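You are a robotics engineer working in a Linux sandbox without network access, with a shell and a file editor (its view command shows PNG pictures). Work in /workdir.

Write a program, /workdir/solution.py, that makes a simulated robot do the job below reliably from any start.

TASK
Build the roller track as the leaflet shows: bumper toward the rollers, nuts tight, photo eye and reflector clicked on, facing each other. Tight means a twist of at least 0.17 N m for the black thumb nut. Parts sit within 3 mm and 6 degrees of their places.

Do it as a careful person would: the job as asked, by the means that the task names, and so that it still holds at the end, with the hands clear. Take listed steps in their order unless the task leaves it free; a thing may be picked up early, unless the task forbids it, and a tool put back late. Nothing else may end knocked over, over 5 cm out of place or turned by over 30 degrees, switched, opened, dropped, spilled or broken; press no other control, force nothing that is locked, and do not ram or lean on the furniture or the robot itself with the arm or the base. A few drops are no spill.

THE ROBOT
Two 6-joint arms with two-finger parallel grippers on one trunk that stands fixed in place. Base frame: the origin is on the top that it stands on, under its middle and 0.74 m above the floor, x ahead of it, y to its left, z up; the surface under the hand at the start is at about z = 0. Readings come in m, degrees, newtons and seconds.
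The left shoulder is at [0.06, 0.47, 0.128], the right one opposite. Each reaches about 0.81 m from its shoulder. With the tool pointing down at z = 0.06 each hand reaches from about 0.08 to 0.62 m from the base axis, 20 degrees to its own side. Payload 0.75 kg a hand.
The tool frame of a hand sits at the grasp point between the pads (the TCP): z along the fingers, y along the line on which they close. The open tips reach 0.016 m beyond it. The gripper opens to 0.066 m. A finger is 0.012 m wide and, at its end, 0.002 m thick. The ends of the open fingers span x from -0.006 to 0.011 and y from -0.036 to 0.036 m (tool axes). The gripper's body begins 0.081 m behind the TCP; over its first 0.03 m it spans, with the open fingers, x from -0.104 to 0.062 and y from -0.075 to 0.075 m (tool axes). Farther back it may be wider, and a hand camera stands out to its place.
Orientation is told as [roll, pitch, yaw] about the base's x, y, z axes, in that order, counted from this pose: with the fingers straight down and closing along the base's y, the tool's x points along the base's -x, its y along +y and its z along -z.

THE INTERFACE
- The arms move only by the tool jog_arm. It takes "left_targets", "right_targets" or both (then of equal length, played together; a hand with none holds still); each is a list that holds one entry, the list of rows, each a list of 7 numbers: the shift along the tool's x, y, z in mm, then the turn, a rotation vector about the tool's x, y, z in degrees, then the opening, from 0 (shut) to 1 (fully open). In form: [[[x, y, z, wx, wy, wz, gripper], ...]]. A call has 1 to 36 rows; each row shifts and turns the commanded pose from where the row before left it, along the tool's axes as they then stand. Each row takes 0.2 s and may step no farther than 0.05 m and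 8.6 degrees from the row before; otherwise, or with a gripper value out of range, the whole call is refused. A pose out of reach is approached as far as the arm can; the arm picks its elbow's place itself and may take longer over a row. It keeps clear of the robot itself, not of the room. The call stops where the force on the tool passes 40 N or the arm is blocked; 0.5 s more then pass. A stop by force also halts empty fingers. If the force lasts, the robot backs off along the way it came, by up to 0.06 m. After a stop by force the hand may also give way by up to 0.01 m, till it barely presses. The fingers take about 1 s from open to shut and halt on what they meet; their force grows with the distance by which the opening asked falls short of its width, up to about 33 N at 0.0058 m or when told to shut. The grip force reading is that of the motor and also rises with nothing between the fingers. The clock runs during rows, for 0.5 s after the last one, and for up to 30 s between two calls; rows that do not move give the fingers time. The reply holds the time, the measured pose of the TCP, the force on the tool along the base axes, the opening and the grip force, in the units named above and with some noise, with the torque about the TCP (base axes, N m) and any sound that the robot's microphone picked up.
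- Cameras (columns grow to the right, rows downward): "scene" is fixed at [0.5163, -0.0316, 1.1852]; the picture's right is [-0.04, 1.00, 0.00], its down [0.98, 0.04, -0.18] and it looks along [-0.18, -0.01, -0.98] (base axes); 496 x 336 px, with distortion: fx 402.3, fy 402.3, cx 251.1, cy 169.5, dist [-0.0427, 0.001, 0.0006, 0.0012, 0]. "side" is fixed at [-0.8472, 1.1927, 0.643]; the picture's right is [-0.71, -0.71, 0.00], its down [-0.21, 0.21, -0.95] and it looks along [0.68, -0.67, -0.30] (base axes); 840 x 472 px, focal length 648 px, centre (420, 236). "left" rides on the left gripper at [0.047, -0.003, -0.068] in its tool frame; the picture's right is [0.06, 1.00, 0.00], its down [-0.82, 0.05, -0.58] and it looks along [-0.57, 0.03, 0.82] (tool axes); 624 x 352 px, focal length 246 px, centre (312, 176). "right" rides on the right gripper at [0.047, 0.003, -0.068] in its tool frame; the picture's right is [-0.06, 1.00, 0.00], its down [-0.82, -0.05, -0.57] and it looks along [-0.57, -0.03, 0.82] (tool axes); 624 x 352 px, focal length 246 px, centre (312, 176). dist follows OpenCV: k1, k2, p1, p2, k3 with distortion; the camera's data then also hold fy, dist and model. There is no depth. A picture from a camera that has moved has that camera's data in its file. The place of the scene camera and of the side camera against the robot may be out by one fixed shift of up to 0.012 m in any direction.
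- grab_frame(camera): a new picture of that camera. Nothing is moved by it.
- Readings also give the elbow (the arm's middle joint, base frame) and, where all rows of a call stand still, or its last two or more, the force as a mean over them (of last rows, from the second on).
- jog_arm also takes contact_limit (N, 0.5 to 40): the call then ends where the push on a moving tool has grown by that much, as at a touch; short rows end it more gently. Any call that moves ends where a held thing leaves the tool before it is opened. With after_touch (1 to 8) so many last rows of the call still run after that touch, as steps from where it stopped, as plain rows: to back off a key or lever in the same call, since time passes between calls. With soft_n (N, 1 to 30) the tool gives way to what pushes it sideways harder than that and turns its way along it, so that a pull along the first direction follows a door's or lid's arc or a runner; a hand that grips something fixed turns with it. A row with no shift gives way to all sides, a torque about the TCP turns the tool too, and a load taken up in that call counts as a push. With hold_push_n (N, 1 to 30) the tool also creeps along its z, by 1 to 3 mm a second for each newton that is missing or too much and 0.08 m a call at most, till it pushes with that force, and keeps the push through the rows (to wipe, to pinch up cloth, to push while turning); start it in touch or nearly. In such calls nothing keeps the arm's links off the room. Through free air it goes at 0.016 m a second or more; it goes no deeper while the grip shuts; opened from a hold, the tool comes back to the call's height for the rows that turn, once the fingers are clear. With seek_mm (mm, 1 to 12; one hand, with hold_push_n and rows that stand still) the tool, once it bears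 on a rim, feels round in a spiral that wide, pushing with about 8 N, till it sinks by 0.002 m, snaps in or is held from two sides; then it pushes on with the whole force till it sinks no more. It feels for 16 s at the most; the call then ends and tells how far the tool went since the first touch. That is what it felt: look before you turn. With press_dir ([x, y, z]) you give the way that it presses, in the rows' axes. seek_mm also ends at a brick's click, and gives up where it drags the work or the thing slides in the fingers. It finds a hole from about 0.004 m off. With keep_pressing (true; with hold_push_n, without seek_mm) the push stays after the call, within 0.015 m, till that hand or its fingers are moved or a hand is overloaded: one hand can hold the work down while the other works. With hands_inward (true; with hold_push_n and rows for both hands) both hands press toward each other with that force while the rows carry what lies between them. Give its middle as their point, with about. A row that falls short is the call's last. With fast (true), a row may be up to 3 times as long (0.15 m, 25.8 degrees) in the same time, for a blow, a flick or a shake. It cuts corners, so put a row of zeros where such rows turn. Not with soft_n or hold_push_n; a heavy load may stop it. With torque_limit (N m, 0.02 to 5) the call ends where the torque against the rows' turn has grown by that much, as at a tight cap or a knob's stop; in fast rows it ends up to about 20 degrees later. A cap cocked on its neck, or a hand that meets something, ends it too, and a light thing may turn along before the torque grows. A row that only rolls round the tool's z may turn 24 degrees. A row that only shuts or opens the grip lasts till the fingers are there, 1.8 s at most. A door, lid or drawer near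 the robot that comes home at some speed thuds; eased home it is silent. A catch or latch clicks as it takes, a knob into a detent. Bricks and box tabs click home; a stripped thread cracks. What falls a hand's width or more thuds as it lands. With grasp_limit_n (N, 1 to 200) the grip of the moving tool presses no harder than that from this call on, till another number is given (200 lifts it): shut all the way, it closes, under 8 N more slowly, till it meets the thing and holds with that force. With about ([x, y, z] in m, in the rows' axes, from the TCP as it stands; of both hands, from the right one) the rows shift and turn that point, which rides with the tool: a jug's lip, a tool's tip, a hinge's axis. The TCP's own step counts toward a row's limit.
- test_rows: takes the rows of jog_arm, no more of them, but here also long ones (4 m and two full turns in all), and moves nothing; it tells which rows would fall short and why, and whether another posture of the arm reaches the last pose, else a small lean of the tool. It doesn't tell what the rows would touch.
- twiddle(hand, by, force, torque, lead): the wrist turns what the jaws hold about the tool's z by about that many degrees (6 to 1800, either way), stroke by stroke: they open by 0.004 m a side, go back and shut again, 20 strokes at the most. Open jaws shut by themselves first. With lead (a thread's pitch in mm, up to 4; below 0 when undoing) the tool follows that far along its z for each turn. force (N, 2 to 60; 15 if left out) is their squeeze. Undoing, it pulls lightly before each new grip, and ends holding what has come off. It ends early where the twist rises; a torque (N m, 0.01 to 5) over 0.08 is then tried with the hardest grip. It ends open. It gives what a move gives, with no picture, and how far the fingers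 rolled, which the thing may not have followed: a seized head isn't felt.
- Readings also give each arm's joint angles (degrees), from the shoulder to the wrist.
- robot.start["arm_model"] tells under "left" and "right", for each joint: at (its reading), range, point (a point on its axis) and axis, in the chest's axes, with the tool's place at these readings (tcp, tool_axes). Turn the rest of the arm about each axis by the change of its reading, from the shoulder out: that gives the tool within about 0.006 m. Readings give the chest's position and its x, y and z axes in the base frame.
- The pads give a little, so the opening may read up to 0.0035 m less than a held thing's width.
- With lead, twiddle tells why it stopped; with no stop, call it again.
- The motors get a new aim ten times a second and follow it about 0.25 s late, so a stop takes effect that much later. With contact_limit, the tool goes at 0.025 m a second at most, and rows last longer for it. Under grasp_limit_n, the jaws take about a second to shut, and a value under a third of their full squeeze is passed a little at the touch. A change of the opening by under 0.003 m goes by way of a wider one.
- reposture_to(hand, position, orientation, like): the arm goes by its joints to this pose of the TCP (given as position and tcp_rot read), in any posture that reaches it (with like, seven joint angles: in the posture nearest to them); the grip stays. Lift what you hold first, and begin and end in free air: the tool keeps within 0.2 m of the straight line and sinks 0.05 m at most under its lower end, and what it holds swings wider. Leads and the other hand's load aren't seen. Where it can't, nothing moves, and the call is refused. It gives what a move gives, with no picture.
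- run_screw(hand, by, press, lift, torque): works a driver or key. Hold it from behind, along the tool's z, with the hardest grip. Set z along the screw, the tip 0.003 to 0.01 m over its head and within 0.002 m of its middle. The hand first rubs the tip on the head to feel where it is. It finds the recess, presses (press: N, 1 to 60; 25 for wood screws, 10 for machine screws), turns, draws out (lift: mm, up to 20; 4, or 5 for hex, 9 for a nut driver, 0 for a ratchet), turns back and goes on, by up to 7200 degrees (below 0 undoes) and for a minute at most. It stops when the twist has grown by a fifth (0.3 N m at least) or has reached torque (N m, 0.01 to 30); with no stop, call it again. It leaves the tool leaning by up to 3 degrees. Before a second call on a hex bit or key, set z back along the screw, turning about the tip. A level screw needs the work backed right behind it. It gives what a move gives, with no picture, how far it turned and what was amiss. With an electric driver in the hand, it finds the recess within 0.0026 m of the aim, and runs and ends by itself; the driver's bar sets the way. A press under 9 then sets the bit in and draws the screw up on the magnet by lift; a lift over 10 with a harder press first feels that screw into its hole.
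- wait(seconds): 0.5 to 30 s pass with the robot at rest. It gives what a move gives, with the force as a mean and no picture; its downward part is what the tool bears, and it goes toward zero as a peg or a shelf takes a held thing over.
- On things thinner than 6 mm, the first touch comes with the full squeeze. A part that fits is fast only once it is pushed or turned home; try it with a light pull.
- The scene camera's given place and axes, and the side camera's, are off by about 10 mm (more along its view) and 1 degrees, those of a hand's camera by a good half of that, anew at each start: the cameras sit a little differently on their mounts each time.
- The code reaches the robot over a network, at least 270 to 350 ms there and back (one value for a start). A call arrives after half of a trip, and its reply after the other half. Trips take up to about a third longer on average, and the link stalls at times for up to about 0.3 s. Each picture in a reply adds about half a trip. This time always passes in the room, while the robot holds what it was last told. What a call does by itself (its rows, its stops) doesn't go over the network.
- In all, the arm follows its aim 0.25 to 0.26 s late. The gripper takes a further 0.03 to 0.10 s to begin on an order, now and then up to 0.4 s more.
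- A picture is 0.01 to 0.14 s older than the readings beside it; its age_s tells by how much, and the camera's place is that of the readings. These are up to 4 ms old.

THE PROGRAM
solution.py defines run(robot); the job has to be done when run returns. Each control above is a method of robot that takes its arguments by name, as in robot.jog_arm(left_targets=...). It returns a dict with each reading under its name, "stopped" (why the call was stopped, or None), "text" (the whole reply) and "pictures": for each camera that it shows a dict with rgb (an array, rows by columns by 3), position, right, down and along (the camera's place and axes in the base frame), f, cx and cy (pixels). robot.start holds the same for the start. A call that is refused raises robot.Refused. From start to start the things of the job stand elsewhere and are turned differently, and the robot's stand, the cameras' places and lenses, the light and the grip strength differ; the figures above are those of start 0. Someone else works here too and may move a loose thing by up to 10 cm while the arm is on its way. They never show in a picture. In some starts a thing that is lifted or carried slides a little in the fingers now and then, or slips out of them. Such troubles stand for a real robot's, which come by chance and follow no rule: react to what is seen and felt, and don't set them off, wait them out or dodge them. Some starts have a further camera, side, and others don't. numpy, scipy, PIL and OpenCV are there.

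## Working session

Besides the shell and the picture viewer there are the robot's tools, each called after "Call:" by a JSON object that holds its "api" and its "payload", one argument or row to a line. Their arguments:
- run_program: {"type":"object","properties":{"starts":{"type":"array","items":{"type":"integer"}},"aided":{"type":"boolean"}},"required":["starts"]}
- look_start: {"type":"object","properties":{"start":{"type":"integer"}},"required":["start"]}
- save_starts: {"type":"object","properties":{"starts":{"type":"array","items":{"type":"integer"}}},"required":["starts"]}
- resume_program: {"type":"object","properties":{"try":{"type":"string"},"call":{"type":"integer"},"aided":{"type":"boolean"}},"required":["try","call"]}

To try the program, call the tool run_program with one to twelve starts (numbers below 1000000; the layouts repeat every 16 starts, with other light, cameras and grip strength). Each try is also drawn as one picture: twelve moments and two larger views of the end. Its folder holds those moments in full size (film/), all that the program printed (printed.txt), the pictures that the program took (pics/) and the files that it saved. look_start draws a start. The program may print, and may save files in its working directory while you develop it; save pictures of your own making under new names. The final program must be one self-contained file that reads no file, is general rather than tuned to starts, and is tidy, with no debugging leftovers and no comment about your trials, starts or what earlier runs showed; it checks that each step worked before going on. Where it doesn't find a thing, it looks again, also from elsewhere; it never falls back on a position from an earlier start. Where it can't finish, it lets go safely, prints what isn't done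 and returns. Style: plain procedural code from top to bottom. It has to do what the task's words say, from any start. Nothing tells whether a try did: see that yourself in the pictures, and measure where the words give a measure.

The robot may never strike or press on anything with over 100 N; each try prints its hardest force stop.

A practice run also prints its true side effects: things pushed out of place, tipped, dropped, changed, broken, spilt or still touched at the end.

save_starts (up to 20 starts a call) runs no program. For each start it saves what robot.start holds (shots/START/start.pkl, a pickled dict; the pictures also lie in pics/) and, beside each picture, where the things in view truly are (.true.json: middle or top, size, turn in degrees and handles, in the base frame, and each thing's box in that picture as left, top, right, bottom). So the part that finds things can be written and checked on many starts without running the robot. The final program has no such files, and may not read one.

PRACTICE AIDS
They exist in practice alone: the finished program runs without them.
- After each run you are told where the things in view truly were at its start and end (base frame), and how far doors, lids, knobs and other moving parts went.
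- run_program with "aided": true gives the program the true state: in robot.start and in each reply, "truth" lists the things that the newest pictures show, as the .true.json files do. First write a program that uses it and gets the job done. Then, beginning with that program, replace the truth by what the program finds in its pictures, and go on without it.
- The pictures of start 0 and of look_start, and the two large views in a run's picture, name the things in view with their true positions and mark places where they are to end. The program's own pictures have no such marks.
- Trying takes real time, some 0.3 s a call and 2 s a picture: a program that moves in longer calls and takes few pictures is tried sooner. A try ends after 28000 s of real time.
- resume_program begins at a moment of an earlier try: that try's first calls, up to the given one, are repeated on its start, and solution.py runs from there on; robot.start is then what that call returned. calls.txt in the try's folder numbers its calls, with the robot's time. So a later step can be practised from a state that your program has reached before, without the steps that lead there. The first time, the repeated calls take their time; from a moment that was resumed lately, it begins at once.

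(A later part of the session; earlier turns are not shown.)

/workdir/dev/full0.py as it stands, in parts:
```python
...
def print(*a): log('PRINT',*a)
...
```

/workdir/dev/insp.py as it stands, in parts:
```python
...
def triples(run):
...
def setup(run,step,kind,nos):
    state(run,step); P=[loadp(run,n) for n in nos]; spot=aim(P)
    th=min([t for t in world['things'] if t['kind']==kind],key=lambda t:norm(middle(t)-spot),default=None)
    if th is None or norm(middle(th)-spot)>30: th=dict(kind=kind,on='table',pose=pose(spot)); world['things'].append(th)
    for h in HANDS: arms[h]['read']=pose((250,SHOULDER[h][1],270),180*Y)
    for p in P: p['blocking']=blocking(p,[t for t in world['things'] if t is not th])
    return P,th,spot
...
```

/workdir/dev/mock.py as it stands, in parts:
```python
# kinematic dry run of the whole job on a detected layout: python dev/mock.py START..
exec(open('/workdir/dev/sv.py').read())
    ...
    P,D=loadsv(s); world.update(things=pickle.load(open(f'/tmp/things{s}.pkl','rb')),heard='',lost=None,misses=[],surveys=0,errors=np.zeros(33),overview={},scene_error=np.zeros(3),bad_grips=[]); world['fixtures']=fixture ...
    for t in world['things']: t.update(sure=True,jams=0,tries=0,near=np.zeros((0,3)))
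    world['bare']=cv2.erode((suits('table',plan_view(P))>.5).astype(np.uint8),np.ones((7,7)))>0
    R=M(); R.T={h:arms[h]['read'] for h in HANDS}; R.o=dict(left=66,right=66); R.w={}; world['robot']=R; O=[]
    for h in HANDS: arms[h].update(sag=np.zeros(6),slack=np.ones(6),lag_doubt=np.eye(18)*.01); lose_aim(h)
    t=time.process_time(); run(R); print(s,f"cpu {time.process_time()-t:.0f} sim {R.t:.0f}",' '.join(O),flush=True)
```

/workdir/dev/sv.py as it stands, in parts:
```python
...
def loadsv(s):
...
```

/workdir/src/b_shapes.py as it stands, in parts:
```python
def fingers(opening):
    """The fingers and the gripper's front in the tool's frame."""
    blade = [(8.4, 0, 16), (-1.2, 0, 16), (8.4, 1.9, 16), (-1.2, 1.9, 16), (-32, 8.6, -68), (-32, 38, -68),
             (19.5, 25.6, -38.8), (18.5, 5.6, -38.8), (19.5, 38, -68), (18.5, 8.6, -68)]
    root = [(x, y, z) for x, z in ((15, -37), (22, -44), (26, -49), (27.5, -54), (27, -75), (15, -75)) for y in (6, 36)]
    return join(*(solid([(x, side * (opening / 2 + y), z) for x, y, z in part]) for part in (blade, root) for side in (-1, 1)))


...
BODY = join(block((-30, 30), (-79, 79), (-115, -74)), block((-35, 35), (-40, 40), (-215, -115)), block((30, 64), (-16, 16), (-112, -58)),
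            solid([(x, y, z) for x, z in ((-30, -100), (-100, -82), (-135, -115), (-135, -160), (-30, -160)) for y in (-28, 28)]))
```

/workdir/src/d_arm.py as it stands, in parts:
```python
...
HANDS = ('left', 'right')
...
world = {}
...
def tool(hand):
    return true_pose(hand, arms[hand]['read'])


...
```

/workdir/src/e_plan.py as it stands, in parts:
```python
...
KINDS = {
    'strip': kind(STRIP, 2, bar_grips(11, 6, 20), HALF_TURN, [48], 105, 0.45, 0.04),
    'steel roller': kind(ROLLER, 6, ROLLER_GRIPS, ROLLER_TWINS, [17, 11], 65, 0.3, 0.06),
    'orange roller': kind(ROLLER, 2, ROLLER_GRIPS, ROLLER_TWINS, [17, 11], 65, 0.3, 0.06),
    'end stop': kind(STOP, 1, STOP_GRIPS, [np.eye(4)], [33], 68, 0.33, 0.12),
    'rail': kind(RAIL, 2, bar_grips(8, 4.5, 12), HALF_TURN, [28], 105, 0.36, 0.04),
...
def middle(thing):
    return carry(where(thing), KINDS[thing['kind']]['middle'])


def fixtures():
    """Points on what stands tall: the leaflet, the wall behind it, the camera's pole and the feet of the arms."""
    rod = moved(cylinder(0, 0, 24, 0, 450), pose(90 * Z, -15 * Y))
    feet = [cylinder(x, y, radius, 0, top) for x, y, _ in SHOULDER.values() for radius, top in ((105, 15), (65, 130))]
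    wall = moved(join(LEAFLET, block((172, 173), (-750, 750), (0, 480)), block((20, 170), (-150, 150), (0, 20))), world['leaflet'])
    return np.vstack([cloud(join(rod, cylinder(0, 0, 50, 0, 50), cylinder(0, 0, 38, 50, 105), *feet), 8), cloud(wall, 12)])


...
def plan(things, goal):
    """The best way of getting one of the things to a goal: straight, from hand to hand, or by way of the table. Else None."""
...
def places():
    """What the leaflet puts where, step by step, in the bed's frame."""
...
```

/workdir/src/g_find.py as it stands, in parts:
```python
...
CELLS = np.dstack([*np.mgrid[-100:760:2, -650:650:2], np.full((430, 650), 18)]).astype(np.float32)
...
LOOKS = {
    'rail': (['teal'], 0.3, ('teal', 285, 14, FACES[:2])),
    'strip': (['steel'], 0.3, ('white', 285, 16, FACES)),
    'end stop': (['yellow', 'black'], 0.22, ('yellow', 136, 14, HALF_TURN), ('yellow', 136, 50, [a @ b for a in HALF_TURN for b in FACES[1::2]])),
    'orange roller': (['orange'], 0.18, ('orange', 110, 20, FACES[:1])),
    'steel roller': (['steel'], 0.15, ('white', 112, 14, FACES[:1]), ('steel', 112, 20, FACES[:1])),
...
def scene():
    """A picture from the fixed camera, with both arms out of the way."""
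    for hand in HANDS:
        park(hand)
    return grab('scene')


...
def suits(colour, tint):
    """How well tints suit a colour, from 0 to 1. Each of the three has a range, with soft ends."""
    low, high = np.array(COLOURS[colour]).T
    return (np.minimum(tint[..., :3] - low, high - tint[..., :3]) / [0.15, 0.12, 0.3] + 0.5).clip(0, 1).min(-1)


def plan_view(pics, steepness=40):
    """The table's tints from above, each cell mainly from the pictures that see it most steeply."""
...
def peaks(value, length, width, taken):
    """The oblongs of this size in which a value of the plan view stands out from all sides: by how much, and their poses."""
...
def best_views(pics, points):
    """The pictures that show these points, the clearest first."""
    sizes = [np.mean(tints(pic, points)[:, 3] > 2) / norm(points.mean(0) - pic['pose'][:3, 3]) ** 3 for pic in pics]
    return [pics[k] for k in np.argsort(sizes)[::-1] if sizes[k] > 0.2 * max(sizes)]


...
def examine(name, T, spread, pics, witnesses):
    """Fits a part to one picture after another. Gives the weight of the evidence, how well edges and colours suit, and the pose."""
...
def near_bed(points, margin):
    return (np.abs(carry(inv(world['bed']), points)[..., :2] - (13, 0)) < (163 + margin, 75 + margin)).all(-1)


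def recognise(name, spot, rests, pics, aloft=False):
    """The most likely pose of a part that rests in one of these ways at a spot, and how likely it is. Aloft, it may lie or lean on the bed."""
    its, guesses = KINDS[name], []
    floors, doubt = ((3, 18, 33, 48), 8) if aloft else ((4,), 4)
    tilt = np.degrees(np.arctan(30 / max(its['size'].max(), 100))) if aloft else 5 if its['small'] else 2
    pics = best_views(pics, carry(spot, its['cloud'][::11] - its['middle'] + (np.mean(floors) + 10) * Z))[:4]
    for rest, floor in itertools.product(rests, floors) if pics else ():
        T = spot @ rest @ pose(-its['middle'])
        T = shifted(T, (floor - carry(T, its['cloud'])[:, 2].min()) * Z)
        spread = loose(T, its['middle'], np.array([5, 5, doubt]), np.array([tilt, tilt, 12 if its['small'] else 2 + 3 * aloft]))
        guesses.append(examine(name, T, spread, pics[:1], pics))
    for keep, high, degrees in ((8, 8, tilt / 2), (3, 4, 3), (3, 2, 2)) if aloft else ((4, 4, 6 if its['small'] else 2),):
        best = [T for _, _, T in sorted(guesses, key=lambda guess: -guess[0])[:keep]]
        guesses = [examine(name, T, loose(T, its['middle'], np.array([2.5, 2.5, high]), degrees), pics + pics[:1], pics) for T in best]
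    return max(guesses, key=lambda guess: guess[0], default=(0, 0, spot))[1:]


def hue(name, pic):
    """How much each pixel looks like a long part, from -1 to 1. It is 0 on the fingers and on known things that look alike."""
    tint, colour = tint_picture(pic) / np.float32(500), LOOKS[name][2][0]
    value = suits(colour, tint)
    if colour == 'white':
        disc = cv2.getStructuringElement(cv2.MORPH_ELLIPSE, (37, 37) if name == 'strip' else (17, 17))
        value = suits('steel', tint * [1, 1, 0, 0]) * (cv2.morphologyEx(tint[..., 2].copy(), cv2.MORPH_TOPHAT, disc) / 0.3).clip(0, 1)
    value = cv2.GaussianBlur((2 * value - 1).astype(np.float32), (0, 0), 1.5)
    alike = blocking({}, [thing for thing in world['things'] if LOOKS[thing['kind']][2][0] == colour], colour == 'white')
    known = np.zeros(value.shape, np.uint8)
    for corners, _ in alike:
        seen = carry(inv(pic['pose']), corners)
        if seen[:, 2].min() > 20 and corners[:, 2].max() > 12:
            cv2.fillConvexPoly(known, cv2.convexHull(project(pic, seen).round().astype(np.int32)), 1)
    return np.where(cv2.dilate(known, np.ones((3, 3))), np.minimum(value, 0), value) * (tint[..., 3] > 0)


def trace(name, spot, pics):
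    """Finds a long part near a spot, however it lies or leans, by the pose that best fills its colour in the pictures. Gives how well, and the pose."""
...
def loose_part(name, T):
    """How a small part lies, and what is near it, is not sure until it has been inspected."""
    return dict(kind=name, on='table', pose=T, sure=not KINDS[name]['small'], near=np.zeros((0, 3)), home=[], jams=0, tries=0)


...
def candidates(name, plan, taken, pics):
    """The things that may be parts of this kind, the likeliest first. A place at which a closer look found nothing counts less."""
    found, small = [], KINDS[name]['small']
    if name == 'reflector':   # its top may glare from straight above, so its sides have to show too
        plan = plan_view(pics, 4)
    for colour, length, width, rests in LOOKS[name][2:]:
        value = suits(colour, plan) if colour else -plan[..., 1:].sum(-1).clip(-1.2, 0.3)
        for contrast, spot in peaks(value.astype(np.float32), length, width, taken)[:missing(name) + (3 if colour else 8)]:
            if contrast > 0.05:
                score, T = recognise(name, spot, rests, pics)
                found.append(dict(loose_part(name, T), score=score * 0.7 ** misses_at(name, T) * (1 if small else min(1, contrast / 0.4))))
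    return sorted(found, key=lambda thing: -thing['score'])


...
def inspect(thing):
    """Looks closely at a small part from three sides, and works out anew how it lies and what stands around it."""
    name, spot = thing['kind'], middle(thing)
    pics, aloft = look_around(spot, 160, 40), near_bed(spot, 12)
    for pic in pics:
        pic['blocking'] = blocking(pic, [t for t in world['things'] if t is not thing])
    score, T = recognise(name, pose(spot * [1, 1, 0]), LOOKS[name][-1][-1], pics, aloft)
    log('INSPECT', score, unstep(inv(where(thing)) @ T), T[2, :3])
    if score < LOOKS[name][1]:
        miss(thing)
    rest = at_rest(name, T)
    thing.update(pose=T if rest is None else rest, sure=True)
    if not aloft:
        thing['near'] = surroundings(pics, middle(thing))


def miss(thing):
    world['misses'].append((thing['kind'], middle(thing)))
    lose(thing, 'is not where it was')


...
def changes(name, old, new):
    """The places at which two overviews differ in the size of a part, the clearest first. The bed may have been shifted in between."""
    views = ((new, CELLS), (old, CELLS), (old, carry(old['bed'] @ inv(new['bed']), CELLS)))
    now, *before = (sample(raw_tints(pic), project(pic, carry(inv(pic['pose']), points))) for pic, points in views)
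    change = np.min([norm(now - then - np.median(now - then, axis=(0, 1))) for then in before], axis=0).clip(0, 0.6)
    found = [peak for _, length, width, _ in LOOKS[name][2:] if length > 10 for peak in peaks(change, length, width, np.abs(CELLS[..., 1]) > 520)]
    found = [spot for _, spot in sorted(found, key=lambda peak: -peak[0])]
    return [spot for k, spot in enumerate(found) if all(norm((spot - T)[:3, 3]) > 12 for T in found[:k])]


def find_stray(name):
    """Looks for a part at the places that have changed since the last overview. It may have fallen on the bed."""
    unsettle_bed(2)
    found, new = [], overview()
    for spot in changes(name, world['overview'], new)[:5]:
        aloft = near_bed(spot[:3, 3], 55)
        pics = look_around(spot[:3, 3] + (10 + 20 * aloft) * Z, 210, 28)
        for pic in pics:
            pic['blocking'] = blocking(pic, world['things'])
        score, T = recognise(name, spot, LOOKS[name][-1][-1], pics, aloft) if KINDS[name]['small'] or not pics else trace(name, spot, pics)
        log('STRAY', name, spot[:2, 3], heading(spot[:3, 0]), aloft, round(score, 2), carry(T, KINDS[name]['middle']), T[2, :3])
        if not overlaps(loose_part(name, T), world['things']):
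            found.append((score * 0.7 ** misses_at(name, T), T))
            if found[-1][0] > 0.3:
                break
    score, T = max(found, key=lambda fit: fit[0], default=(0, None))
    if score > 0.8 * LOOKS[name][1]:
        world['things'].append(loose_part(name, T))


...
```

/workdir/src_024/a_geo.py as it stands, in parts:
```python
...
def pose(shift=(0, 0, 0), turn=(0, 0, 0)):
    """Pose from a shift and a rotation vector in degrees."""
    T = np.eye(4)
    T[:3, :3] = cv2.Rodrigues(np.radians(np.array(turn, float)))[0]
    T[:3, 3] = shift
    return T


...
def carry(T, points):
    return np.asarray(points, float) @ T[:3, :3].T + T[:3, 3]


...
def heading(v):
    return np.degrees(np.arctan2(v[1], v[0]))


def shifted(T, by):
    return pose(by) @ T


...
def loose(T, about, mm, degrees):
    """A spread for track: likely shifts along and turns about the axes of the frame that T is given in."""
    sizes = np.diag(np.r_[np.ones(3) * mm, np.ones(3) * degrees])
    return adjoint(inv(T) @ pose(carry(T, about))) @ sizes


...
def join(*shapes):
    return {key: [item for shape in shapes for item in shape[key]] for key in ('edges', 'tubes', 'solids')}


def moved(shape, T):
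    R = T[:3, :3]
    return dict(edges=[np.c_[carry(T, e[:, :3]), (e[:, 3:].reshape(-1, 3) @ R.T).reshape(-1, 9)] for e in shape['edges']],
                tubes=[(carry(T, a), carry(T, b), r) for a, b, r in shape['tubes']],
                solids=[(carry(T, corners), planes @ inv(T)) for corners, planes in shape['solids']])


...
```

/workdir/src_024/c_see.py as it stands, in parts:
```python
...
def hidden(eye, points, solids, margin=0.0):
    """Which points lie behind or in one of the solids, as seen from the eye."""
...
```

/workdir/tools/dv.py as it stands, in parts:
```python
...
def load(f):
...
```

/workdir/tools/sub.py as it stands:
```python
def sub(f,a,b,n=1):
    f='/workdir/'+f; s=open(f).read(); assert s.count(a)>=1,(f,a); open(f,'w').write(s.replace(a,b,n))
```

```bash
cd /workdir && cat > /tmp/e3.py <<'EOF'
exec(open('tools/sub.py').read())
s=open('src/g_find.py').read()
a=s.index('def recognise('); b=s.index('def hue(')
s=s[:a]+'''def recognise(name, spot, rests, pics, floors=(4,), leaning=False):
    """Examines a part at a spot in each of these ways to rest and at each of these heights. Gives the result for the most likely pose."""
    its, guesses = KINDS[name], []
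    tilt, swing, doubt = (16, 12, 8) if leaning else (5, 12, 4) if its['small'] else (2, 2, 4)
    pics = best_views(pics, carry(spot, its['cloud'][::11] - its['middle'] + (np.mean(floors) + 10) * Z))[:4]
    for rest, floor in itertools.product(rests, floors) if pics else ():
        T = spot @ rest @ pose(-its['middle'])
        T = shifted(T, (floor - carry(T, its['cloud'])[:, 2].min()) * Z)
        guesses.append(examine(name, T, loose(T, its['middle'], np.array([5, 5, doubt]), np.array([tilt, tilt, swing])), pics[:1], pics))
    for keep, high, degrees in ((8, 8, 8), (3, 4, 3), (3, 2, 2)) if leaning else ((4, 4, 6 if its['small'] else 2),):
        best = [T for _, _, T in sorted(guesses, key=lambda guess: -guess[0])[:keep]]
        guesses = [examine(name, T, loose(T, its['middle'], np.array([2.5, 2.5, high]), degrees), pics + pics[:1], pics) for T in best]
    return max(guesses, key=lambda guess: guess[0], default=(0, 0, spot))


def identify(name, spot, pics, aloft):
    """The score and the pose of a small part at a spot. It may lean, though that is less likely. Aloft, it may lie on the bed."""
    flat, leaning = (recognise(name, spot, LOOKS[name][-1][-1], pics, (4, 18, 33, 48) if aloft else (4,), leans) for leans in (False, True))
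    log('identify', flat[:2], leaning[:2], flat[2][2, :3], leaning[2][2, :3])
    return (leaning if leaning[0] > 1.12 * flat[0] else flat)[1:]


'''+s[b:]
open('src/g_find.py','w').write(s)
sub('src/g_find.py',"score, T = recognise(name, spot, rests, pics)","_, score, T = recognise(name, spot, rests, pics)")
sub('src/g_find.py',"score, T = recognise(name, pose(spot * [1, 1, 0]), LOOKS[name][-1][-1], pics, aloft)","score, T = identify(name, pose(spot * [1, 1, 0]), pics, aloft)")
sub('src/g_find.py',"score, T = recognise(name, spot, LOOKS[name][-1][-1], pics, aloft) if KINDS[name]['small'] or not pics else trace(name, spot, pics)","score, T = identify(name, spot, pics, aloft) if KINDS[name]['small'] or not pics else trace(name, spot, pics)")
EOF
python /tmp/e3.py; cat > /tmp/t1.py <<'EOF'
exec(open('/workdir/dev/insp.py').read())
def log(*a): global LAST; LAST=a
for run in sys.argv[1:]:
  for st,kind,nos in triples(run):
    if len(nos)<2: continue
    P,th,spot=setup(run,min(st,18),kind,nos)
    t=time.process_time(); s,T=identify(kind,pose(spot*[1,1,0]),P,near_bed(spot,12))
    print(run[-3:],st,kind[:4],nos,near_bed(spot,12),round(s,2),np.array(LAST[1]),np.array(LAST[2]),f'{LAST[2][0]/(LAST[1][0]+1e-6):.2f}',LAST[3],LAST[4],f'{time.process_time()-t:.0f}s',flush=True)
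EOF
(python /tmp/t1.py 024_start10{0,1,2,3,4} > /tmp/o1.txt &  python /tmp/t1.py 024_start10{5,6,7,8,9} > /tmp/o2.txt; wait); cat /tmp/o1.txt /tmp/o2.txt
```

```text
100 14 nut [135, 136, 137] False 0.6 [5.85 0.6 ] [5.78 0.59] 0.99 [0.04 0.02 1.  ] [0.04 0.02 1.  ] 1s
100 14 nut [138, 139, 140] False 0.55 [5.2  0.55] [5.24 0.55] 1.01 [0.02 0.22 0.98] [0.22 0.   0.98] 1s
100 14 nut [141, 142, 143] False 0.6 [5.85 0.6 ] [5.54 0.57] 0.95 [ 0.   -0.02  1.  ] [-0.   -0.03  1.  ] 1s
100 14 nut [144, 145, 146] False 0.61 [5.8  0.61] [5.74 0.59] 0.99 [ 0.01 -0.01  1.  ] [0.01 0.01 1.  ] 1s
100 14 nut [148, 149, 150] False 0.02 [0.17 0.02] [0.12 0.01] 0.75 [0.   0.71 0.71] [ 0.  0. -1.] 1s
100 14 nut [154, 155, 156] False 0.55 [5.49 0.55] [5.38 0.54] 0.98 [ 0.03 -0.    1.  ] [ 0.03 -0.    1.  ] 1s
100 18 refl [224, 225, 226] False 0.48 [5.91 0.48] [5.9  0.48] 1.00 [-0.  0.  1.] [-0.  0.  1.] 3s
100 19 phot [233, 234, 235] False 0.54 [5.74 0.54] [5.77 0.54] 1.01 [-0.01 -0.    1.  ] [-0.01 -0.01  1.  ] 3s
101 14 nut [128, 129, 130] False 0.62 [5.78 0.62] [5.81 0.6 ] 1.01 [0.03 0.07 1.  ] [0.01 0.1  1.  ] 1s
103 14 nut [128, 129, 130] False 0.54 [5.41 0.54] [5.28 0.53] 0.97 [0.03 0.01 1.  ] [0.02 0.02 1.  ] 2s
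103 14 nut [131, 132, 133] False 0.58 [5.7  0.58] [5.39 0.55] 0.95 [ 0.04 -0.02  1.  ] [0.04 0.02 1.  ] 2s
103 14 nut [134, 135, 136] False 0.61 [6.22 0.61] [6.19 0.61] 0.99 [0.02 0.   1.  ] [ 0.01 -0.02  1.  ] 1s
103 14 nut [137, 138, 139] False 0.53 [5.21 0.53] [5.31 0.54] 1.02 [-0.01  0.01  1.  ] [ 0.02 -0.02  1.  ] 2s
103 18 refl [208, 209, 210] False 0.45 [5.25 0.45] [5.25 0.45] 1.00 [ 0.02 -0.    1.  ] [ 0.02 -0.01  1.  ] 3s
103 19 phot [218, 219, 220] False 0.46 [4.92 0.46] [4.91 0.45] 1.00 [ 0.02 -0.    1.  ] [0.01 0.   1.  ] 3s
104 14 nut [170, 171, 172] False 0.56 [5.59 0.56] [5.51 0.55] 0.99 [ 0.02 -0.02  1.  ] [ 0.03 -0.    1.  ] 1s
104 14 nut [173, 174, 175] False 0.52 [5.21 0.52] [5.37 0.53] 1.03 [0.03 0.01 1.  ] [ 0.01 -0.02  1.  ] 1s
104 14 nut [176, 177, 178] False 0.51 [4.66 0.51] [4.71 0.52] 1.01 [0.04 0.02 1.  ] [-0.02 -0.04  1.  ] 1s
104 14 nut [179, 180, 181] False 0.53 [5.1  0.53] [5.15 0.53] 1.01 [-0.02 -0.01  1.  ] [0.01 0.03 1.  ] 1s
104 15 nut [201, 202, 203] False 0.04 [0.5  0.04] [0.45 0.04] 0.90 [ 0.  0. -1.] [0.24 0.97 0.07] 1s
104 15 nut [207, 208, 209] False 0.58 [5.88 0.58] [5.66 0.56] 0.96 [0.02 0.   1.  ] [-0.01  0.02  1.  ] 1s
104 18 refl [261, 262, 263] False 0.44 [5.16 0.44] [5.14 0.44] 1.00 [-0.13  0.32  0.94] [-0.13  0.32  0.94] 3s
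104 18 refl [275, 276, 277] True 0.35 [1.99 0.35] [1.61 0.22] 0.81 [-1.   -0.09  0.02] [ 1.   -0.02 -0.  ] 10s
104 18 refl [288, 289, 290] False 0.33 [2.23 0.19] [3.94 0.33] 1.77 [-1.   -0.08  0.06] [-0.87  0.49 -0.  ] 3s
104 18 refl [310, 311, 312] False 0.35 [2.46 0.19] [3.99 0.35] 1.62 [ 0.92 -0.4   0.02] [-0.87  0.49  0.  ] 3s
105 14 nut [122, 123, 124] False 0.56 [5.65 0.56] [5.71 0.56] 1.01 [0.03 0.03 1.  ] [ 0.03 -0.03  1.  ] 1s
105 14 nut [125, 126, 127] False 0.57 [5.71 0.57] [5.68 0.56] 1.00 [ 0.04 -0.    1.  ] [0.04 0.   1.  ] 1s
105 14 nut [128, 129, 130] False 0.6 [5.81 0.6 ] [5.78 0.59] 0.99 [0.01 0.   1.  ] [-0. -0.  1.] 1s
105 14 nut [131, 132, 133] False 0.57 [4.63 0.51] [5.45 0.57] 1.18 [0.07 0.12 0.99] [ 0.03 -0.05  1.  ] 1s
105 18 refl [203, 204, 205] False 0.39 [4.56 0.39] [4.5  0.39] 0.99 [0. 0. 1.] [0. 0. 1.] 3s
105 19 phot [212, 213, 214] False 0.43 [4.67 0.43] [4.68 0.43] 1.00 [ 0.   -0.01  1.  ] [ 0.   -0.01  1.  ] 3s
106 14 nut [130, 131, 132] False 0.64 [6.41 0.64] [6.43 0.64] 1.00 [ 0.01 -0.    1.  ] [ 0. -0.  1.] 1s
106 14 nut [133, 134, 135] False 0.49 [4.42 0.49] [4.51 0.5 ] 1.02 [0.02 0.02 1.  ] [ 0.02 -0.04  1.  ] 1s
106 14 nut [136, 137, 138] False 0.6 [5.85 0.6 ] [5.79 0.6 ] 0.99 [-0.02 -0.01  1.  ] [-0.03 -0.    1.  ] 2s
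106 14 nut [139, 140, 141] False 0.13 [1.19 0.13] [1.11 0.12] 0.93 [0.02 0.68 0.73] [0.01 0.68 0.74] 2s
106 14 nut [145, 146, 147] False 0.54 [5.2  0.54] [5.21 0.54] 1.00 [-0.02  0.02  1.  ] [0.02 0.01 1.  ] 2s
106 18 refl [215, 216, 217] False 0.48 [5.71 0.48] [5.72 0.48] 1.00 [ 0.01 -0.    1.  ] [ 0.01 -0.    1.  ] 3s
106 19 phot [224, 225, 226] False 0.48 [4.94 0.48] [4.74 0.46] 0.96 [ 0. -0.  1.] [-0.   -0.01  1.  ] 3s
107 14 nut [133, 134, 135] False 0.55 [5.46 0.55] [5.51 0.56] 1.01 [0.01 0.01 1.  ] [ 0.02 -0.02  1.  ] 2s
107 14 nut [136, 137, 138] False 0.57 [5.65 0.57] [5.55 0.56] 0.98 [ 0.02 -0.02  1.  ] [0.01 0.01 1.  ] 1s
107 14 nut [139, 140, 141] False 0.55 [5.59 0.55] [5.47 0.54] 0.98 [ 0.01 -0.01  1.  ] [ 0.02 -0.02  1.  ] 1s
107 14 nut [142, 143, 144] False 0.56 [5.57 0.56] [5.61 0.56] 1.01 [ 0.02 -0.01  1.  ] [ 0.02 -0.03  1.  ] 1s
107 18 refl [214, 215, 216] False 0.46 [5.44 0.46] [5.43 0.46] 1.00 [ 0. -0.  1.] [ 0. -0.  1.] 2s
107 19 phot [223, 224, 225] False 0.56 [6.04 0.56] [6.06 0.56] 1.00 [-0.    0.01  1.  ] [-0.    0.01  1.  ] 3s
108 14 nut [128, 129, 130] False 0.59 [5.81 0.59] [5.57 0.56] 0.96 [ 0.01 -0.    1.  ] [0.   0.02 1.  ] 1s
108 14 nut [131, 132, 133] False 0.61 [5.73 0.61] [5.68 0.6 ] 0.99 [0.   0.01 1.  ] [0.   0.01 1.  ] 1s
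108 14 nut [134, 135, 136] False 0.61 [6.11 0.61] [6.06 0.6 ] 0.99 [ 0.01 -0.02  1.  ] [-0.02  0.    1.  ] 1s
108 14 nut [137, 138, 139] False 0.58 [5.88 0.58] [5.8  0.58] 0.98 [ 0.02 -0.    1.  ] [0.02 0.   1.  ] 1s
108 18 phot [221, 222, 223] False 0.5 [5.28 0.5 ] [5.28 0.5 ] 1.00 [ 0.01 -0.01  1.  ] [ 0.01 -0.01  1.  ] 3s
108 19 refl [230, 231, 232] False 0.42 [5.07 0.42] [5.07 0.42] 1.00 [0.01 0.01 1.  ] [0.01 0.01 1.  ] 3s
109 14 nut [138, 139, 140] False 0.59 [5.72 0.59] [5.61 0.58] 0.98 [0.01 0.02 1.  ] [0.01 0.01 1.  ] 1s
109 14 nut [141, 142, 143] False 0.65 [6.55 0.65] [6.48 0.65] 0.99 [ 0.03 -0.    1.  ] [ 0.03 -0.    1.  ] 1s
109 14 nut [144, 145, 146] False 0.58 [5.84 0.58] [5.73 0.57] 0.98 [0.03 0.01 1.  ] [0.04 0.01 1.  ] 1s
109 14 nut [147, 148, 149] False 0.67 [6.49 0.67] [6.46 0.67] 1.00 [-0.01 -0.02  1.  ] [0.01 0.02 1.  ] 2s
109 18 refl [218, 219, 220] False 0.44 [5.58 0.44] [5.6  0.44] 1.00 [ 1.   -0.02  0.  ] [ 1.   -0.01  0.  ] 3s
109 19 phot [228, 229, 230] False 0.41 [4.53 0.41] [4.49 0.41] 0.99 [ 0.01 -0.    1.  ] [ 0.   -0.01  1.  ] 3s
```

```bash
cd /workdir && python - <<'EOF'
exec(open('tools/sub.py').read())
sub('src/g_find.py',"    if score < LOOKS[name][1]:\n        miss(thing)","    if score < 0.85 * LOOKS[name][1]:\n        miss(thing)")
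EOF
ls runs/024_start104/pics | grep scene | tail -12; python - <<'EOF'
import cv2,glob,numpy as np
f=sorted(glob.glob('/workdir/runs/024_start104/pics/*scene.png'))
print(len(f))
a,b=cv2.imread(f[-7]),cv2.imread(f[-5])
d=np.clip(np.abs(a.astype(int)-b)*4,0,255).astype(np.uint8)
cv2.imwrite('/workdir/v/a.png',cv2.resize(np.vstack([np.hstack([a,b]),np.hstack([d,d*0])]),None,fx=1.7,fy=1.7))
EOF
```

```text
489_scene.json
489_scene.png
516_scene.json
516_scene.png
556_scene.json
556_scene.png
715_scene.json
715_scene.png
850_scene.json
850_scene.png
969_scene.json
969_scene.png
25
```

View /workdir/v/a.png

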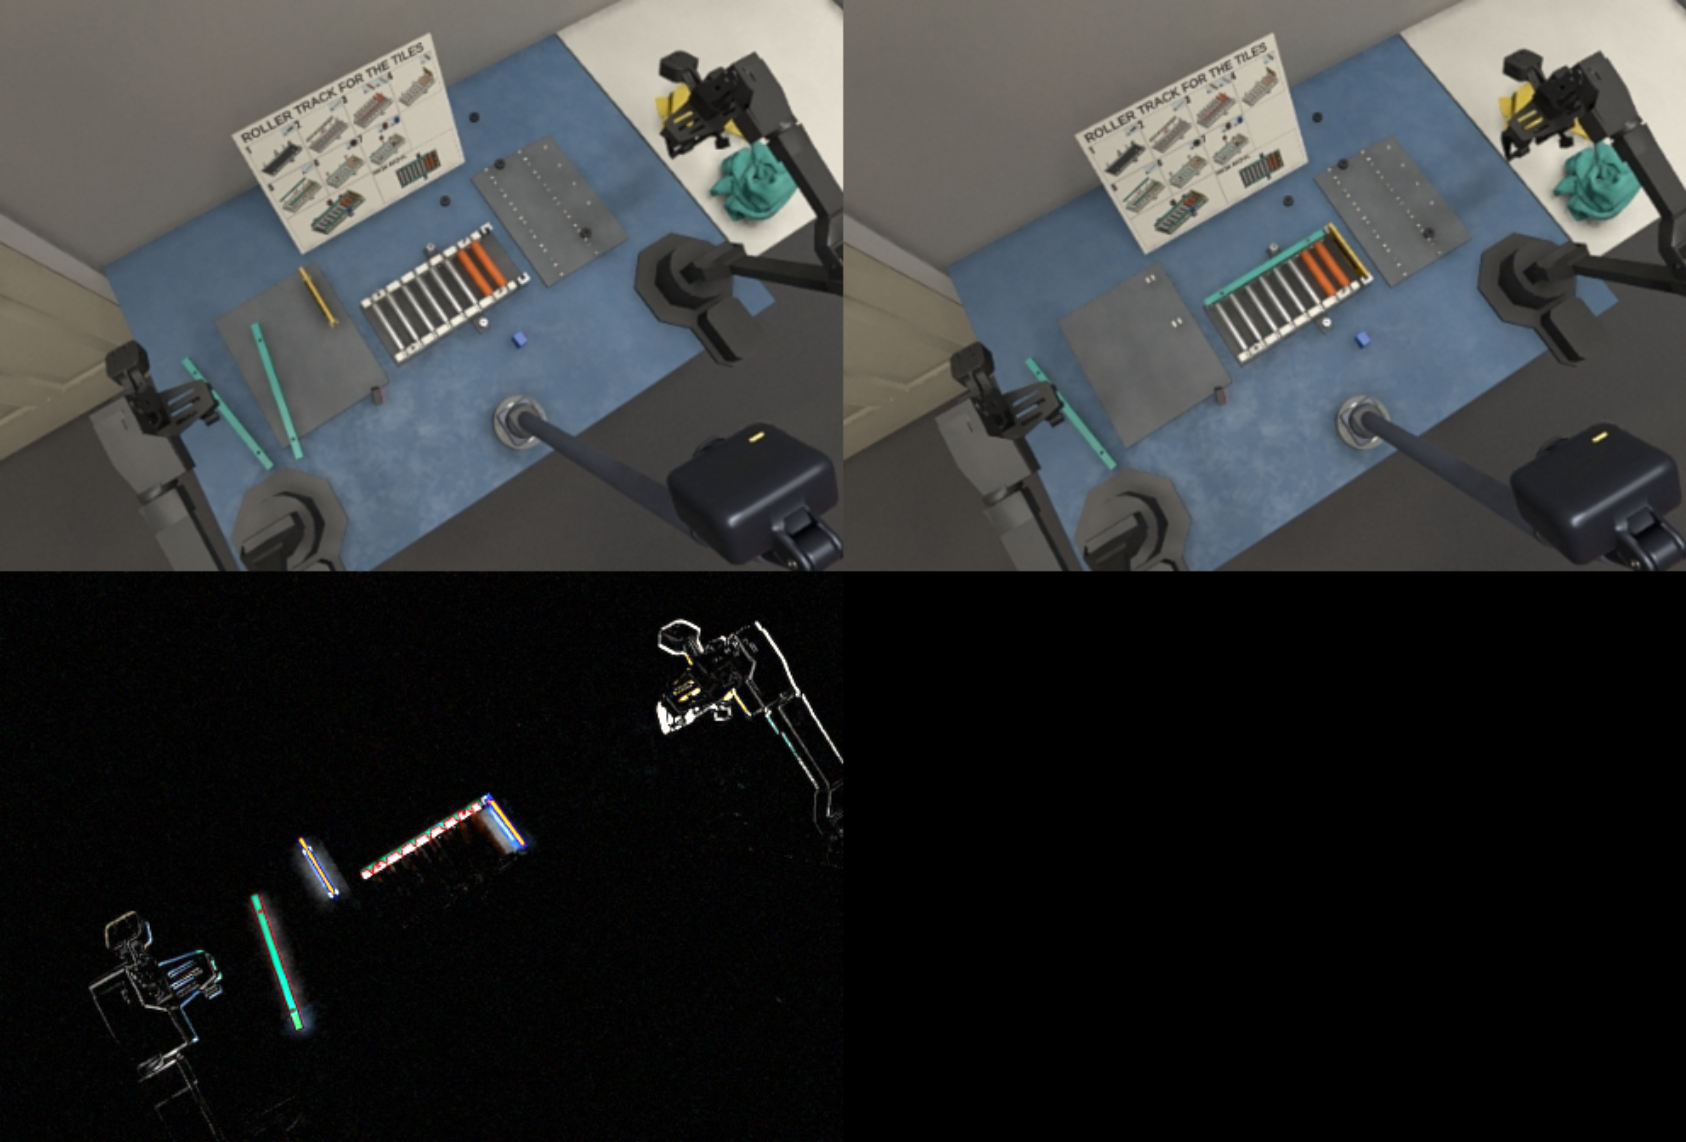

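```bash
cd /workdir && cat > /tmp/e4.py <<'EOF'
exec(open('tools/sub.py').read())
sub('src/g_find.py',"""    found = [peak for _, length, width, _ in LOOKS[name][2:] if length > 10 for peak in peaks(change, length, width, np.abs(CELLS[..., 1]) > 520)]
""","""    hands = join(*(moved(join(BODY, fingers(0), fingers(66)), tool(hand)) for hand in HANDS))['solids']
    unseen = hidden(new['pose'][:3, 3], CELLS.reshape(-1, 3), hands, 15).reshape(change.shape) | (np.abs(CELLS[..., 1]) > 540)
    found = [peak for _, length, width, _ in LOOKS[name][2:] if length > 10 for peak in peaks(change, length, width, unseen)]
""")
sub('dev/mock.py',"t.update(sure=True,jams=0,tries=0,near=np.zeros((0,3)))","t.update(sure=True,jams=0,tries=0,near=np.zeros((0,3)),home=[])")
sub('dev/mock.py',"arms[h].update(sag=np.zeros(6),","arms[h].update(stops=[],sag=np.zeros(6),")
EOF
python /tmp/e4.py; cat dev/sv.py | head -30; grep -n "askew" src/*.py; cat tools/smoke.py; ls /tmp/things*.pkl
```

```text
exec(open('/workdir/tools/dv.py').read())
def loadsv(s):
    d=glob.glob(f'/workdir/runs/018_start{s}/survey.pkl')
    if d:
        d=d[0]; D=pickle.load(open(d,'rb')); a,w,n=pickle.load(open(d.replace('survey.pkl','ck_survey.pkl'),'rb')); arms.update(a); world.update(w)
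        P=[]
        for p in D['pics']:
            q=prepare(dict(rgb=p['rgb'],f=p['f'],cx=p['centre'][0]+.5,cy=p['centre'][1]+.5,right=[1,0,0],along=[0,0,1],position=[0,0,0])); q.update(p); q['fingers']=[solid(c)['solids'][0] for c,_ in q['fingers']]; P.append(q)
        for h,k in zip(HANDS,(0,-8)):
            for q in (P[:len(P)//2] if h=='left' else P[len(P)//2:]): q.setdefault('hand',h)
        for h in HANDS: arms[h]['table']=table_tint([q for q in P if q['hand']==h][:2])
        return P,D
    d=sorted(glob.glob(f'/workdir/runs/*_start{s}/ck_01.pkl'))[-1]; a,w,n=pickle.load(open(d,'rb')); arms.update(a); world.update(w); run=d.split('/')[3]; P=[]
    end=[int(l[1:].split()[0]) for l in open(d.replace('ck_01.pkl','log.txt')) if 'stock rail' in l][0]
    for f in sorted(glob.glob(d.replace('ck_01.pkl','p0[0-3]*.pkl'))):
        if n<pickle.load(open(f,'rb'))['call']<=end: P.append(loadp(run,f[-7:-4]))
    settint(run)
    return P,None
src/h_work.py:73:    thing.update(sure=not small, askew=small and at_rest(thing['kind'], where(thing)) is None, tries=thing['tries'] + 1)
src/h_work.py:122:    set_down(thing, thing['home'] * (not thing['askew']) + flat + free_spots(thing, [spin(Y, 180) @ thing['pose']], 12))
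src/h_work.py:236:        if hands == [hand] and (attempt or thing['jams'] or thing['askew'] or thing['kind'] == 'end stop'):
# runs solution.py for a few calls on a stub robot, to catch slips in the wrappers
import os,pickle,runpy,numpy as np
os.environ['OPENBLAS_NUM_THREADS']='1'
os.makedirs('/tmp/smoke_start0',exist_ok=True); os.chdir('/tmp/smoke_start0')
st=pickle.load(open('/workdir/shots/0/start.pkl','rb')); st.pop('truth',None)
class R:
    start=st; n=0
    class Refused(Exception): pass
    def jog_arm(s,**a):
        s.n+=1
        if s.n>6: raise SystemExit('smoke ok')
        return dict(st,stopped=None,text='')
    def grab_frame(s,camera): return dict(pictures=st['pictures'],text='',time=1)
runpy.run_path('/workdir/solution.py')['run'](R())
/tmp/things28.pkl
/tmp/things29.pkl
/tmp/things31.pkl
/tmp/things32.pkl
/tmp/things36.pkl
/tmp/things37.pkl
/tmp/things39.pkl
/tmp/things41.pkl
/tmp/things48.pkl
/tmp/things49.pkl
/tmp/things50.pkl
/tmp/things51.pkl
/tmp/things52.pkl
/tmp/things53.pkl
/tmp/things54.pkl
/tmp/things56.pkl
/tmp/things58.pkl
/tmp/things59.pkl
/tmp/things62.pkl
/tmp/things66.pkl
/tmp/things70.pkl
/tmp/things80.pkl
/tmp/things81.pkl
/tmp/things82.pkl
/tmp/things83.pkl
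/tmp/things84.pkl
/tmp/things85.pkl
/tmp/things86.pkl
/tmp/things91.pkl
/tmp/things92.pkl
/tmp/things93.pkl
/tmp/things95.pkl
```

```bash
cd /workdir && sed -i "s/near=np.zeros((0, 3)), home=\[\], jams=0, tries=0)/near=np.zeros((0, 3)), home=[], askew=False, jams=0, tries=0)/" src/g_find.py && sed -i "s/^def loadsv(s):/def loadsv(s):\n    r=loadsv0(s)\n    for h in HANDS: arms[h]['stops']=[]\n    return r\ndef loadsv0(s):/" dev/sv.py && (python dev/det.py 100 101 102 103 104 > /tmp/o1.txt 2>&1 & python dev/det.py 105 106 107 108 109 > /tmp/o2.txt 2>&1; wait); cat /tmp/o1.txt /tmp/o2.txt; (timeout 280 python dev/mock.py 104 101 > /tmp/o1.txt 2>&1 & timeout 280 python dev/mock.py 102 66 > /tmp/o2.txt 2>&1; wait); cat /tmp/o1.txt /tmp/o2.txt
```

```text
100 4 20 27s [] [] 
     rai .82 .78 .10 .08, str .59 .57 .12 .08, end .40 .39 .04, ora .41 .39 .06 .06, ste .35 .35 .33 .32, pho .35, nut .64 .58 .58 .54, ref .42 .21 .19
101 5 20 29s [] [('nut', [-0.0, 1.0, 0.0])] 
     rai .78 .76 .16 .10, str .54 .52 .10 .08, end .60 .08 .05, ora .38 .34 .05 .04, ste .36 .35 .35 .35, pho .53, nut .48 .44 .40 .29, ref .51 .50 .20
102 6 20 30s [] [] 
     rai .72 .71 .03 .02, str .41 .40 .08 .07, end .51 .09 .07, ora .45 .44 .05 .05, ste .37 .35 .35 .33, pho .40, nut .64 .64 .58 .56, ref .39 .38 .21
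103 7 20 28s [] [] 
     rai .77 .73 .13 .08, str .55 .54 .13 .09, end .54 .13 .03, ora .50 .48 .05 .05, ste .39 .38 .38 .36, pho .39, nut .67 .65 .65 .65, ref .39 .34 .24
104 8 20 26s [] [('reflector', [-0.1, 0.3, 0.9])] 
     rai .72 .68 .15 .02, str .42 .42 .09 .06, end .54 .11 .08, ora .43 .43 .06 .05, ste .32 .29 .24 .23, pho .41, nut .64 .62 .62 .62, ref .38 .20 .18
105 9 20 29s [] [] 
     rai .81 .73 .08 .05, str .56 .53 .14 .07, end .59 .12 .11, ora .40 .31 .04 .03, ste .28 .27 .26 .22, pho .38, nut .61 .60 .59 .58, ref .37 .37 .25
106 10 20 28s [] [] 
     rai .76 .75 .12 .10, str .57 .53 .14 .14, end .26 .11 .09, ora .46 .46 .07 .05, ste .32 .32 .31 .18, pho .39, nut .68 .66 .66 .65, ref .47 .46 .32
107 11 20 28s [] [] 
     rai .83 .80 .20 .09, str .54 .50 .16 .13, end .60 .09 .09, ora .50 .48 .06 .06, ste .38 .37 .35 .31, pho .40, nut .67 .59 .59 .58, ref .39 .38 .26
108 12 20 29s [] [] 
     rai .75 .73 .04 .03, str .44 .40 .07 .06, end .53 .10 .04, ora .51 .46 .05 .04, ste .39 .38 .31 .30, pho .38 .37, nut .65 .65 .61 .59, ref .43 .24 .22
109 13 20 29s [] [('reflector', [1.0, -0.0, -0.0])] 
     rai .79 .73 .09 .03, str .42 .42 .12 .08, end .52 .10 .08, ora .49 .40 .05 .04, ste .42 .39 .35 .34, pho .41, nut .67 .66 .66 .66, ref .47 .21 .19
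The roller track is built.
104 cpu 49 sim 1289 str:l0.5/2/0 str:l0.1/2/0 ste:r0.3/0/30 ste:r0.4/15/21 ste:r0.9/1/30 ste:r0.2/1/0 ste:r1.0/15/15 ste:r3.7/33/33 ora:r0.2/0/0 ora:r0.9/16/21 end:l3.4H/31/30 W1 rai:l1.1/3/0 rai:l0.7/2/0 nut:r0.3/8/10 r-150..150 nut:r0.4/2/0 r-150..150 nut:r1.4/33/30 l-150..150 nut:r0.8/20/20 l-150..150 ref:l1.1/38/20 W1 pho:r0.0/0/0
fit the nut: the nut has to be looked at and taken anew
Traceback (most recent call last):
  File "/workdir/dev/mock.py", line 55, in <module>
    t=time.process_time(); run(R); print(s,f"cpu {time.process_time()-t:.0f} sim {R.t:.0f}",' '.join(O),flush=True)
                           ~~~^^^
  File "/workdir/src/h_work.py", line 478, in run
    while steps and persist(*steps[0]):
                    ~~~~~~~^^^^^^^^^^^
  File "/workdir/dev/mock.py", line 46, in persist
    R.bad=[]; R.hit=[]; r=_p(*a)
                          ~~^^^^
  File "/workdir/src/h_work.py", line 440, in persist
    if succeeds(*task):
       ~~~~~~~~^^^^^^^
  File "/workdir/src/h_work.py", line 430, in succeeds
    action(*arguments)
    ~~~~~~^^^^^^^^^^^^
  File "/workdir/src/h_work.py", line 456, in install
    put(fetch(name, place), place)
        ~~~~~^^^^^^^^^^^^^
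  File "/workdir/src/h_work.py", line 130, in fetch
    search_table(name)
    ~~~~~~~~~~~~^^^^^^
  File "/workdir/src/g_find.py", line 572, in search_table
    take_stock(look_around(spot * [1, 1, 0], 290, 7))
    ~~~~~~~~~~^^^^^^^^^^^^^^^^^^^^^^^^^^^^^^^^^^^^^^^
  File "/workdir/src/g_find.py", line 453, in take_stock
    plan = plan_view(pics)
  File "/workdir/src/g_find.py", line 199, in plan_view
    tint = tints(pic, CELLS)
  File "/workdir/src/g_find.py", line 185, in tints
    seen = carry(inv(pic['pose']), points)
                     ~~~^^^^^^^^
KeyError: 'pose'
The roller track is built.
102 cpu 49 sim 1249 str:l0.9/15/15 str:l0.9/4/0 ora:r0.6/15/21 ora:r0.4/1/30 ste:r0.2/0/30 ste:r0.2/0/30 ste:r0.3/0/30 ste:r0.3/2/0 ste:r1.3/15/0 ste:r3.1/21/21 end:l0.3/22/22 W1 rai:l1.5/1/0 rai:l0.7/4/0 nut:r0.6/15/20 r-150..150 nut:r0.4/2/0 r-150..150 nut:r2.1/36/40 l-150..150 nut:r0.9/17/20 l-150..150 pho:l1.3/22/20 ref:l0.3/11/10
The roller track is built.
66 cpu 40 sim 1218 str:l0.2/0/0 str:l0.1/4/0 ste:r0.3/15/21 ste:r0.3/0/30 ste:r0.3/0/30 ste:r0.4/0/30 ste:r0.5/0/30 ste:r2.4/15/0 ora:r0.2/0/0 ora:r0.2/0/0 end:l0.0/0/0 W1 rai:l0.8/3/0 rai:l0.7/3/0 nut:r0.4/5/10 r-150..150 nut:r0.4/8/10 l-150..150 nut:r2.1/35/40 l-150..150 nut:r1.7/25/30 l-150..150 ref:l0.6/10/10 pho:l8.3/48/50 W1
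```

```bash
cd /workdir && cat > /tmp/t2.py <<'EOF'
exec(open('/workdir/dev/sv.py').read())
s='101'
P,D=loadsv(s); world.update(things=pickle.load(open(f'/tmp/things{s}.pkl','rb')),heard='',lost=None,misses=[],surveys=0,errors=np.zeros(33),overview={},scene_error=np.zeros(3),bad_grips=[]); world['fixtures']=fixtures()
world['bare']=cv2.erode((suits('table',plan_view(P))>.5).astype(np.uint8),np.ones((7,7)))>0
for t in world['things']:
    if t['kind']=='nut': print(middle(t),t['pose'][:3,2],t['score'],carry(t['pose'],KINDS['nut']['cloud'])[:,2].min())
print('bed',world['bed'][:3,3],heading(world['bed'][:3,0]))
world['things']=[t for t in world['things'] if t['kind'] in ('nut','photo eye','reflector')]
n=[t for t in world['things'] if t['kind']=='nut' and t['pose'][2,2]<.9][0]
for name,place in places()[4]:
    t=time.process_time(); w=plan([n],world['bed']@place); print(place[:3,3],w and (w['hand'],w['cost'],'spot' in w),time.process_time()-t,flush=True)
EOF
python /tmp/t2.py; grep -n "PLAN nut\|INSPECT\|PRINT" runs/024_start101/log.txt | head -20; grep -n "PLAN nut\|INSPECT\|PRINT" runs/023_start85/log.txt runs/022_start85/log.txt | head -40
```

```text
[ 316.86 -228.84   13.74] [-0.06  0.01  1.  ] 0.5830033768104401 6.8596620999353775
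[ 194.77 -366.31    5.66] [-0.1  -0.02  0.99] 0.48465786338922395 -1.5965863099536897
[ 232.04 -508.84    5.97] [-0.01  0.03  1.  ] 0.4436215603005075 -0.6783784044492677
[ 226.84 -445.51   11.62] [-0.13 -0.99  0.01] 0.40494567538324194 0.3029014372100072
bed [317.62 -12.09   0.  ] -88.4736775301252
[-105.   -65.    50.1] None 4.478909822
[-105.    65.    50.1] None 4.314263188
[105.  -65.   50.1] None 4.2995795229999985
[105.   65.   50.1] None 4.379350724
298:[415 929s] INSPECT 0.563536139484741 [-2.81 -1.58  1.27 -2.79  4.29 -0.32] [ 0.01 -0.03  1.  ]
300:[419 946s] PRINT fit the nut: the right arm does not get there
302:[424 959s] PRINT fit the nut: the right arm does not get there
304:[429 972s] PRINT fit the nut: the right arm does not get there
306:[434 985s] PRINT fit the nut: the right arm does not get there
308:[439 998s] PRINT fit the nut: the right arm does not get there
310:[444 1011s] PRINT fit the nut: the right arm does not get there
312:[449 1024s] PRINT fit the nut: the right arm does not get there
314:[454 1037s] PRINT fit the nut: the right arm does not get there
316:[459 1050s] PRINT fit the nut: the right arm does not get there
318:[464 1062s] PRINT fit the nut: the right arm does not get there
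323:[471 1080s] PRINT fit the nut: the right arm does not get there
325:[476 1093s] PRINT fit the nut: the right arm does not get there
327:[481 1106s] PRINT fit the nut: the right arm does not get there
329:[486 1119s] PRINT fit the nut: the right arm does not get there
331:[491 1132s] PRINT fit the nut: the right arm does not get there
333:[496 1145s] PRINT fit the nut: the right arm does not get there
335:[501 1158s] PRINT fit the nut: the right arm does not get there
337:[506 1171s] PRINT fit the nut: the right arm does not get there
339:[511 1184s] PRINT fit the nut: the right arm does not get there
runs/022_start85/log.txt:319:[405 871s] PLAN nut right 0.4268382748622895 False False [ 231.11 -507.03    6.73] lean 9.47158185451535 x 4.972913460407404
runs/022_start85/log.txt:376:[489 1037s] PLAN nut right 0.5892688974146842 False False [ 194.2  -365.64    6.47] lean 6.555383816954484 x 3.64042531466138
runs/022_start85/log.txt:384:[501 1066s] PRINT fit the nut: the bed had to be found anew
runs/022_start85/log.txt:385:[501 1066s] PLAN nut right 0.2704052900991593 False False [ 240.78 -470.68  257.9 ] lean 7.564883097585024 x 3.64042531466138
runs/022_start85/log.txt:437:[597 1255s] INSPECT 0.39628402773775123 [ 0.18  0.03  0.23 -0.22 -0.06 -0.02] [ 0.  1. -0.]
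runs/022_start85/log.txt:438:[597 1255s] PLAN nut right 8.321692711868826 False False [ 226.01 -444.29   11.36] lean 42.37713587738106 x 2.8124394107463018
runs/022_start85/log.txt:499:[739 1510s] PLAN nut right 0.8916115883244482 False False [ 313.07 -229.09   15.87] lean 17.926707736005152 x 1.7014298334029498e-16
runs/022_start85/log.txt:559:[863 1750s] INSPECT 0.5083615162432767 [-1.5   0.46  2.74  1.46  0.64  0.65] [-0.02  0.02  1.  ]
runs/022_start85/log.txt:579:[890 1823s] INSPECT 0.4582606233795393 [ 1.93 -0.1   2.02 -0.47 -1.43  0.87] [-0.01 -0.01  1.  ]
runs/022_start85/log.txt:599:[912 1870s] PRINT The roller track is built.grep: runs/023_start85/log.txt: No such file or directory
```

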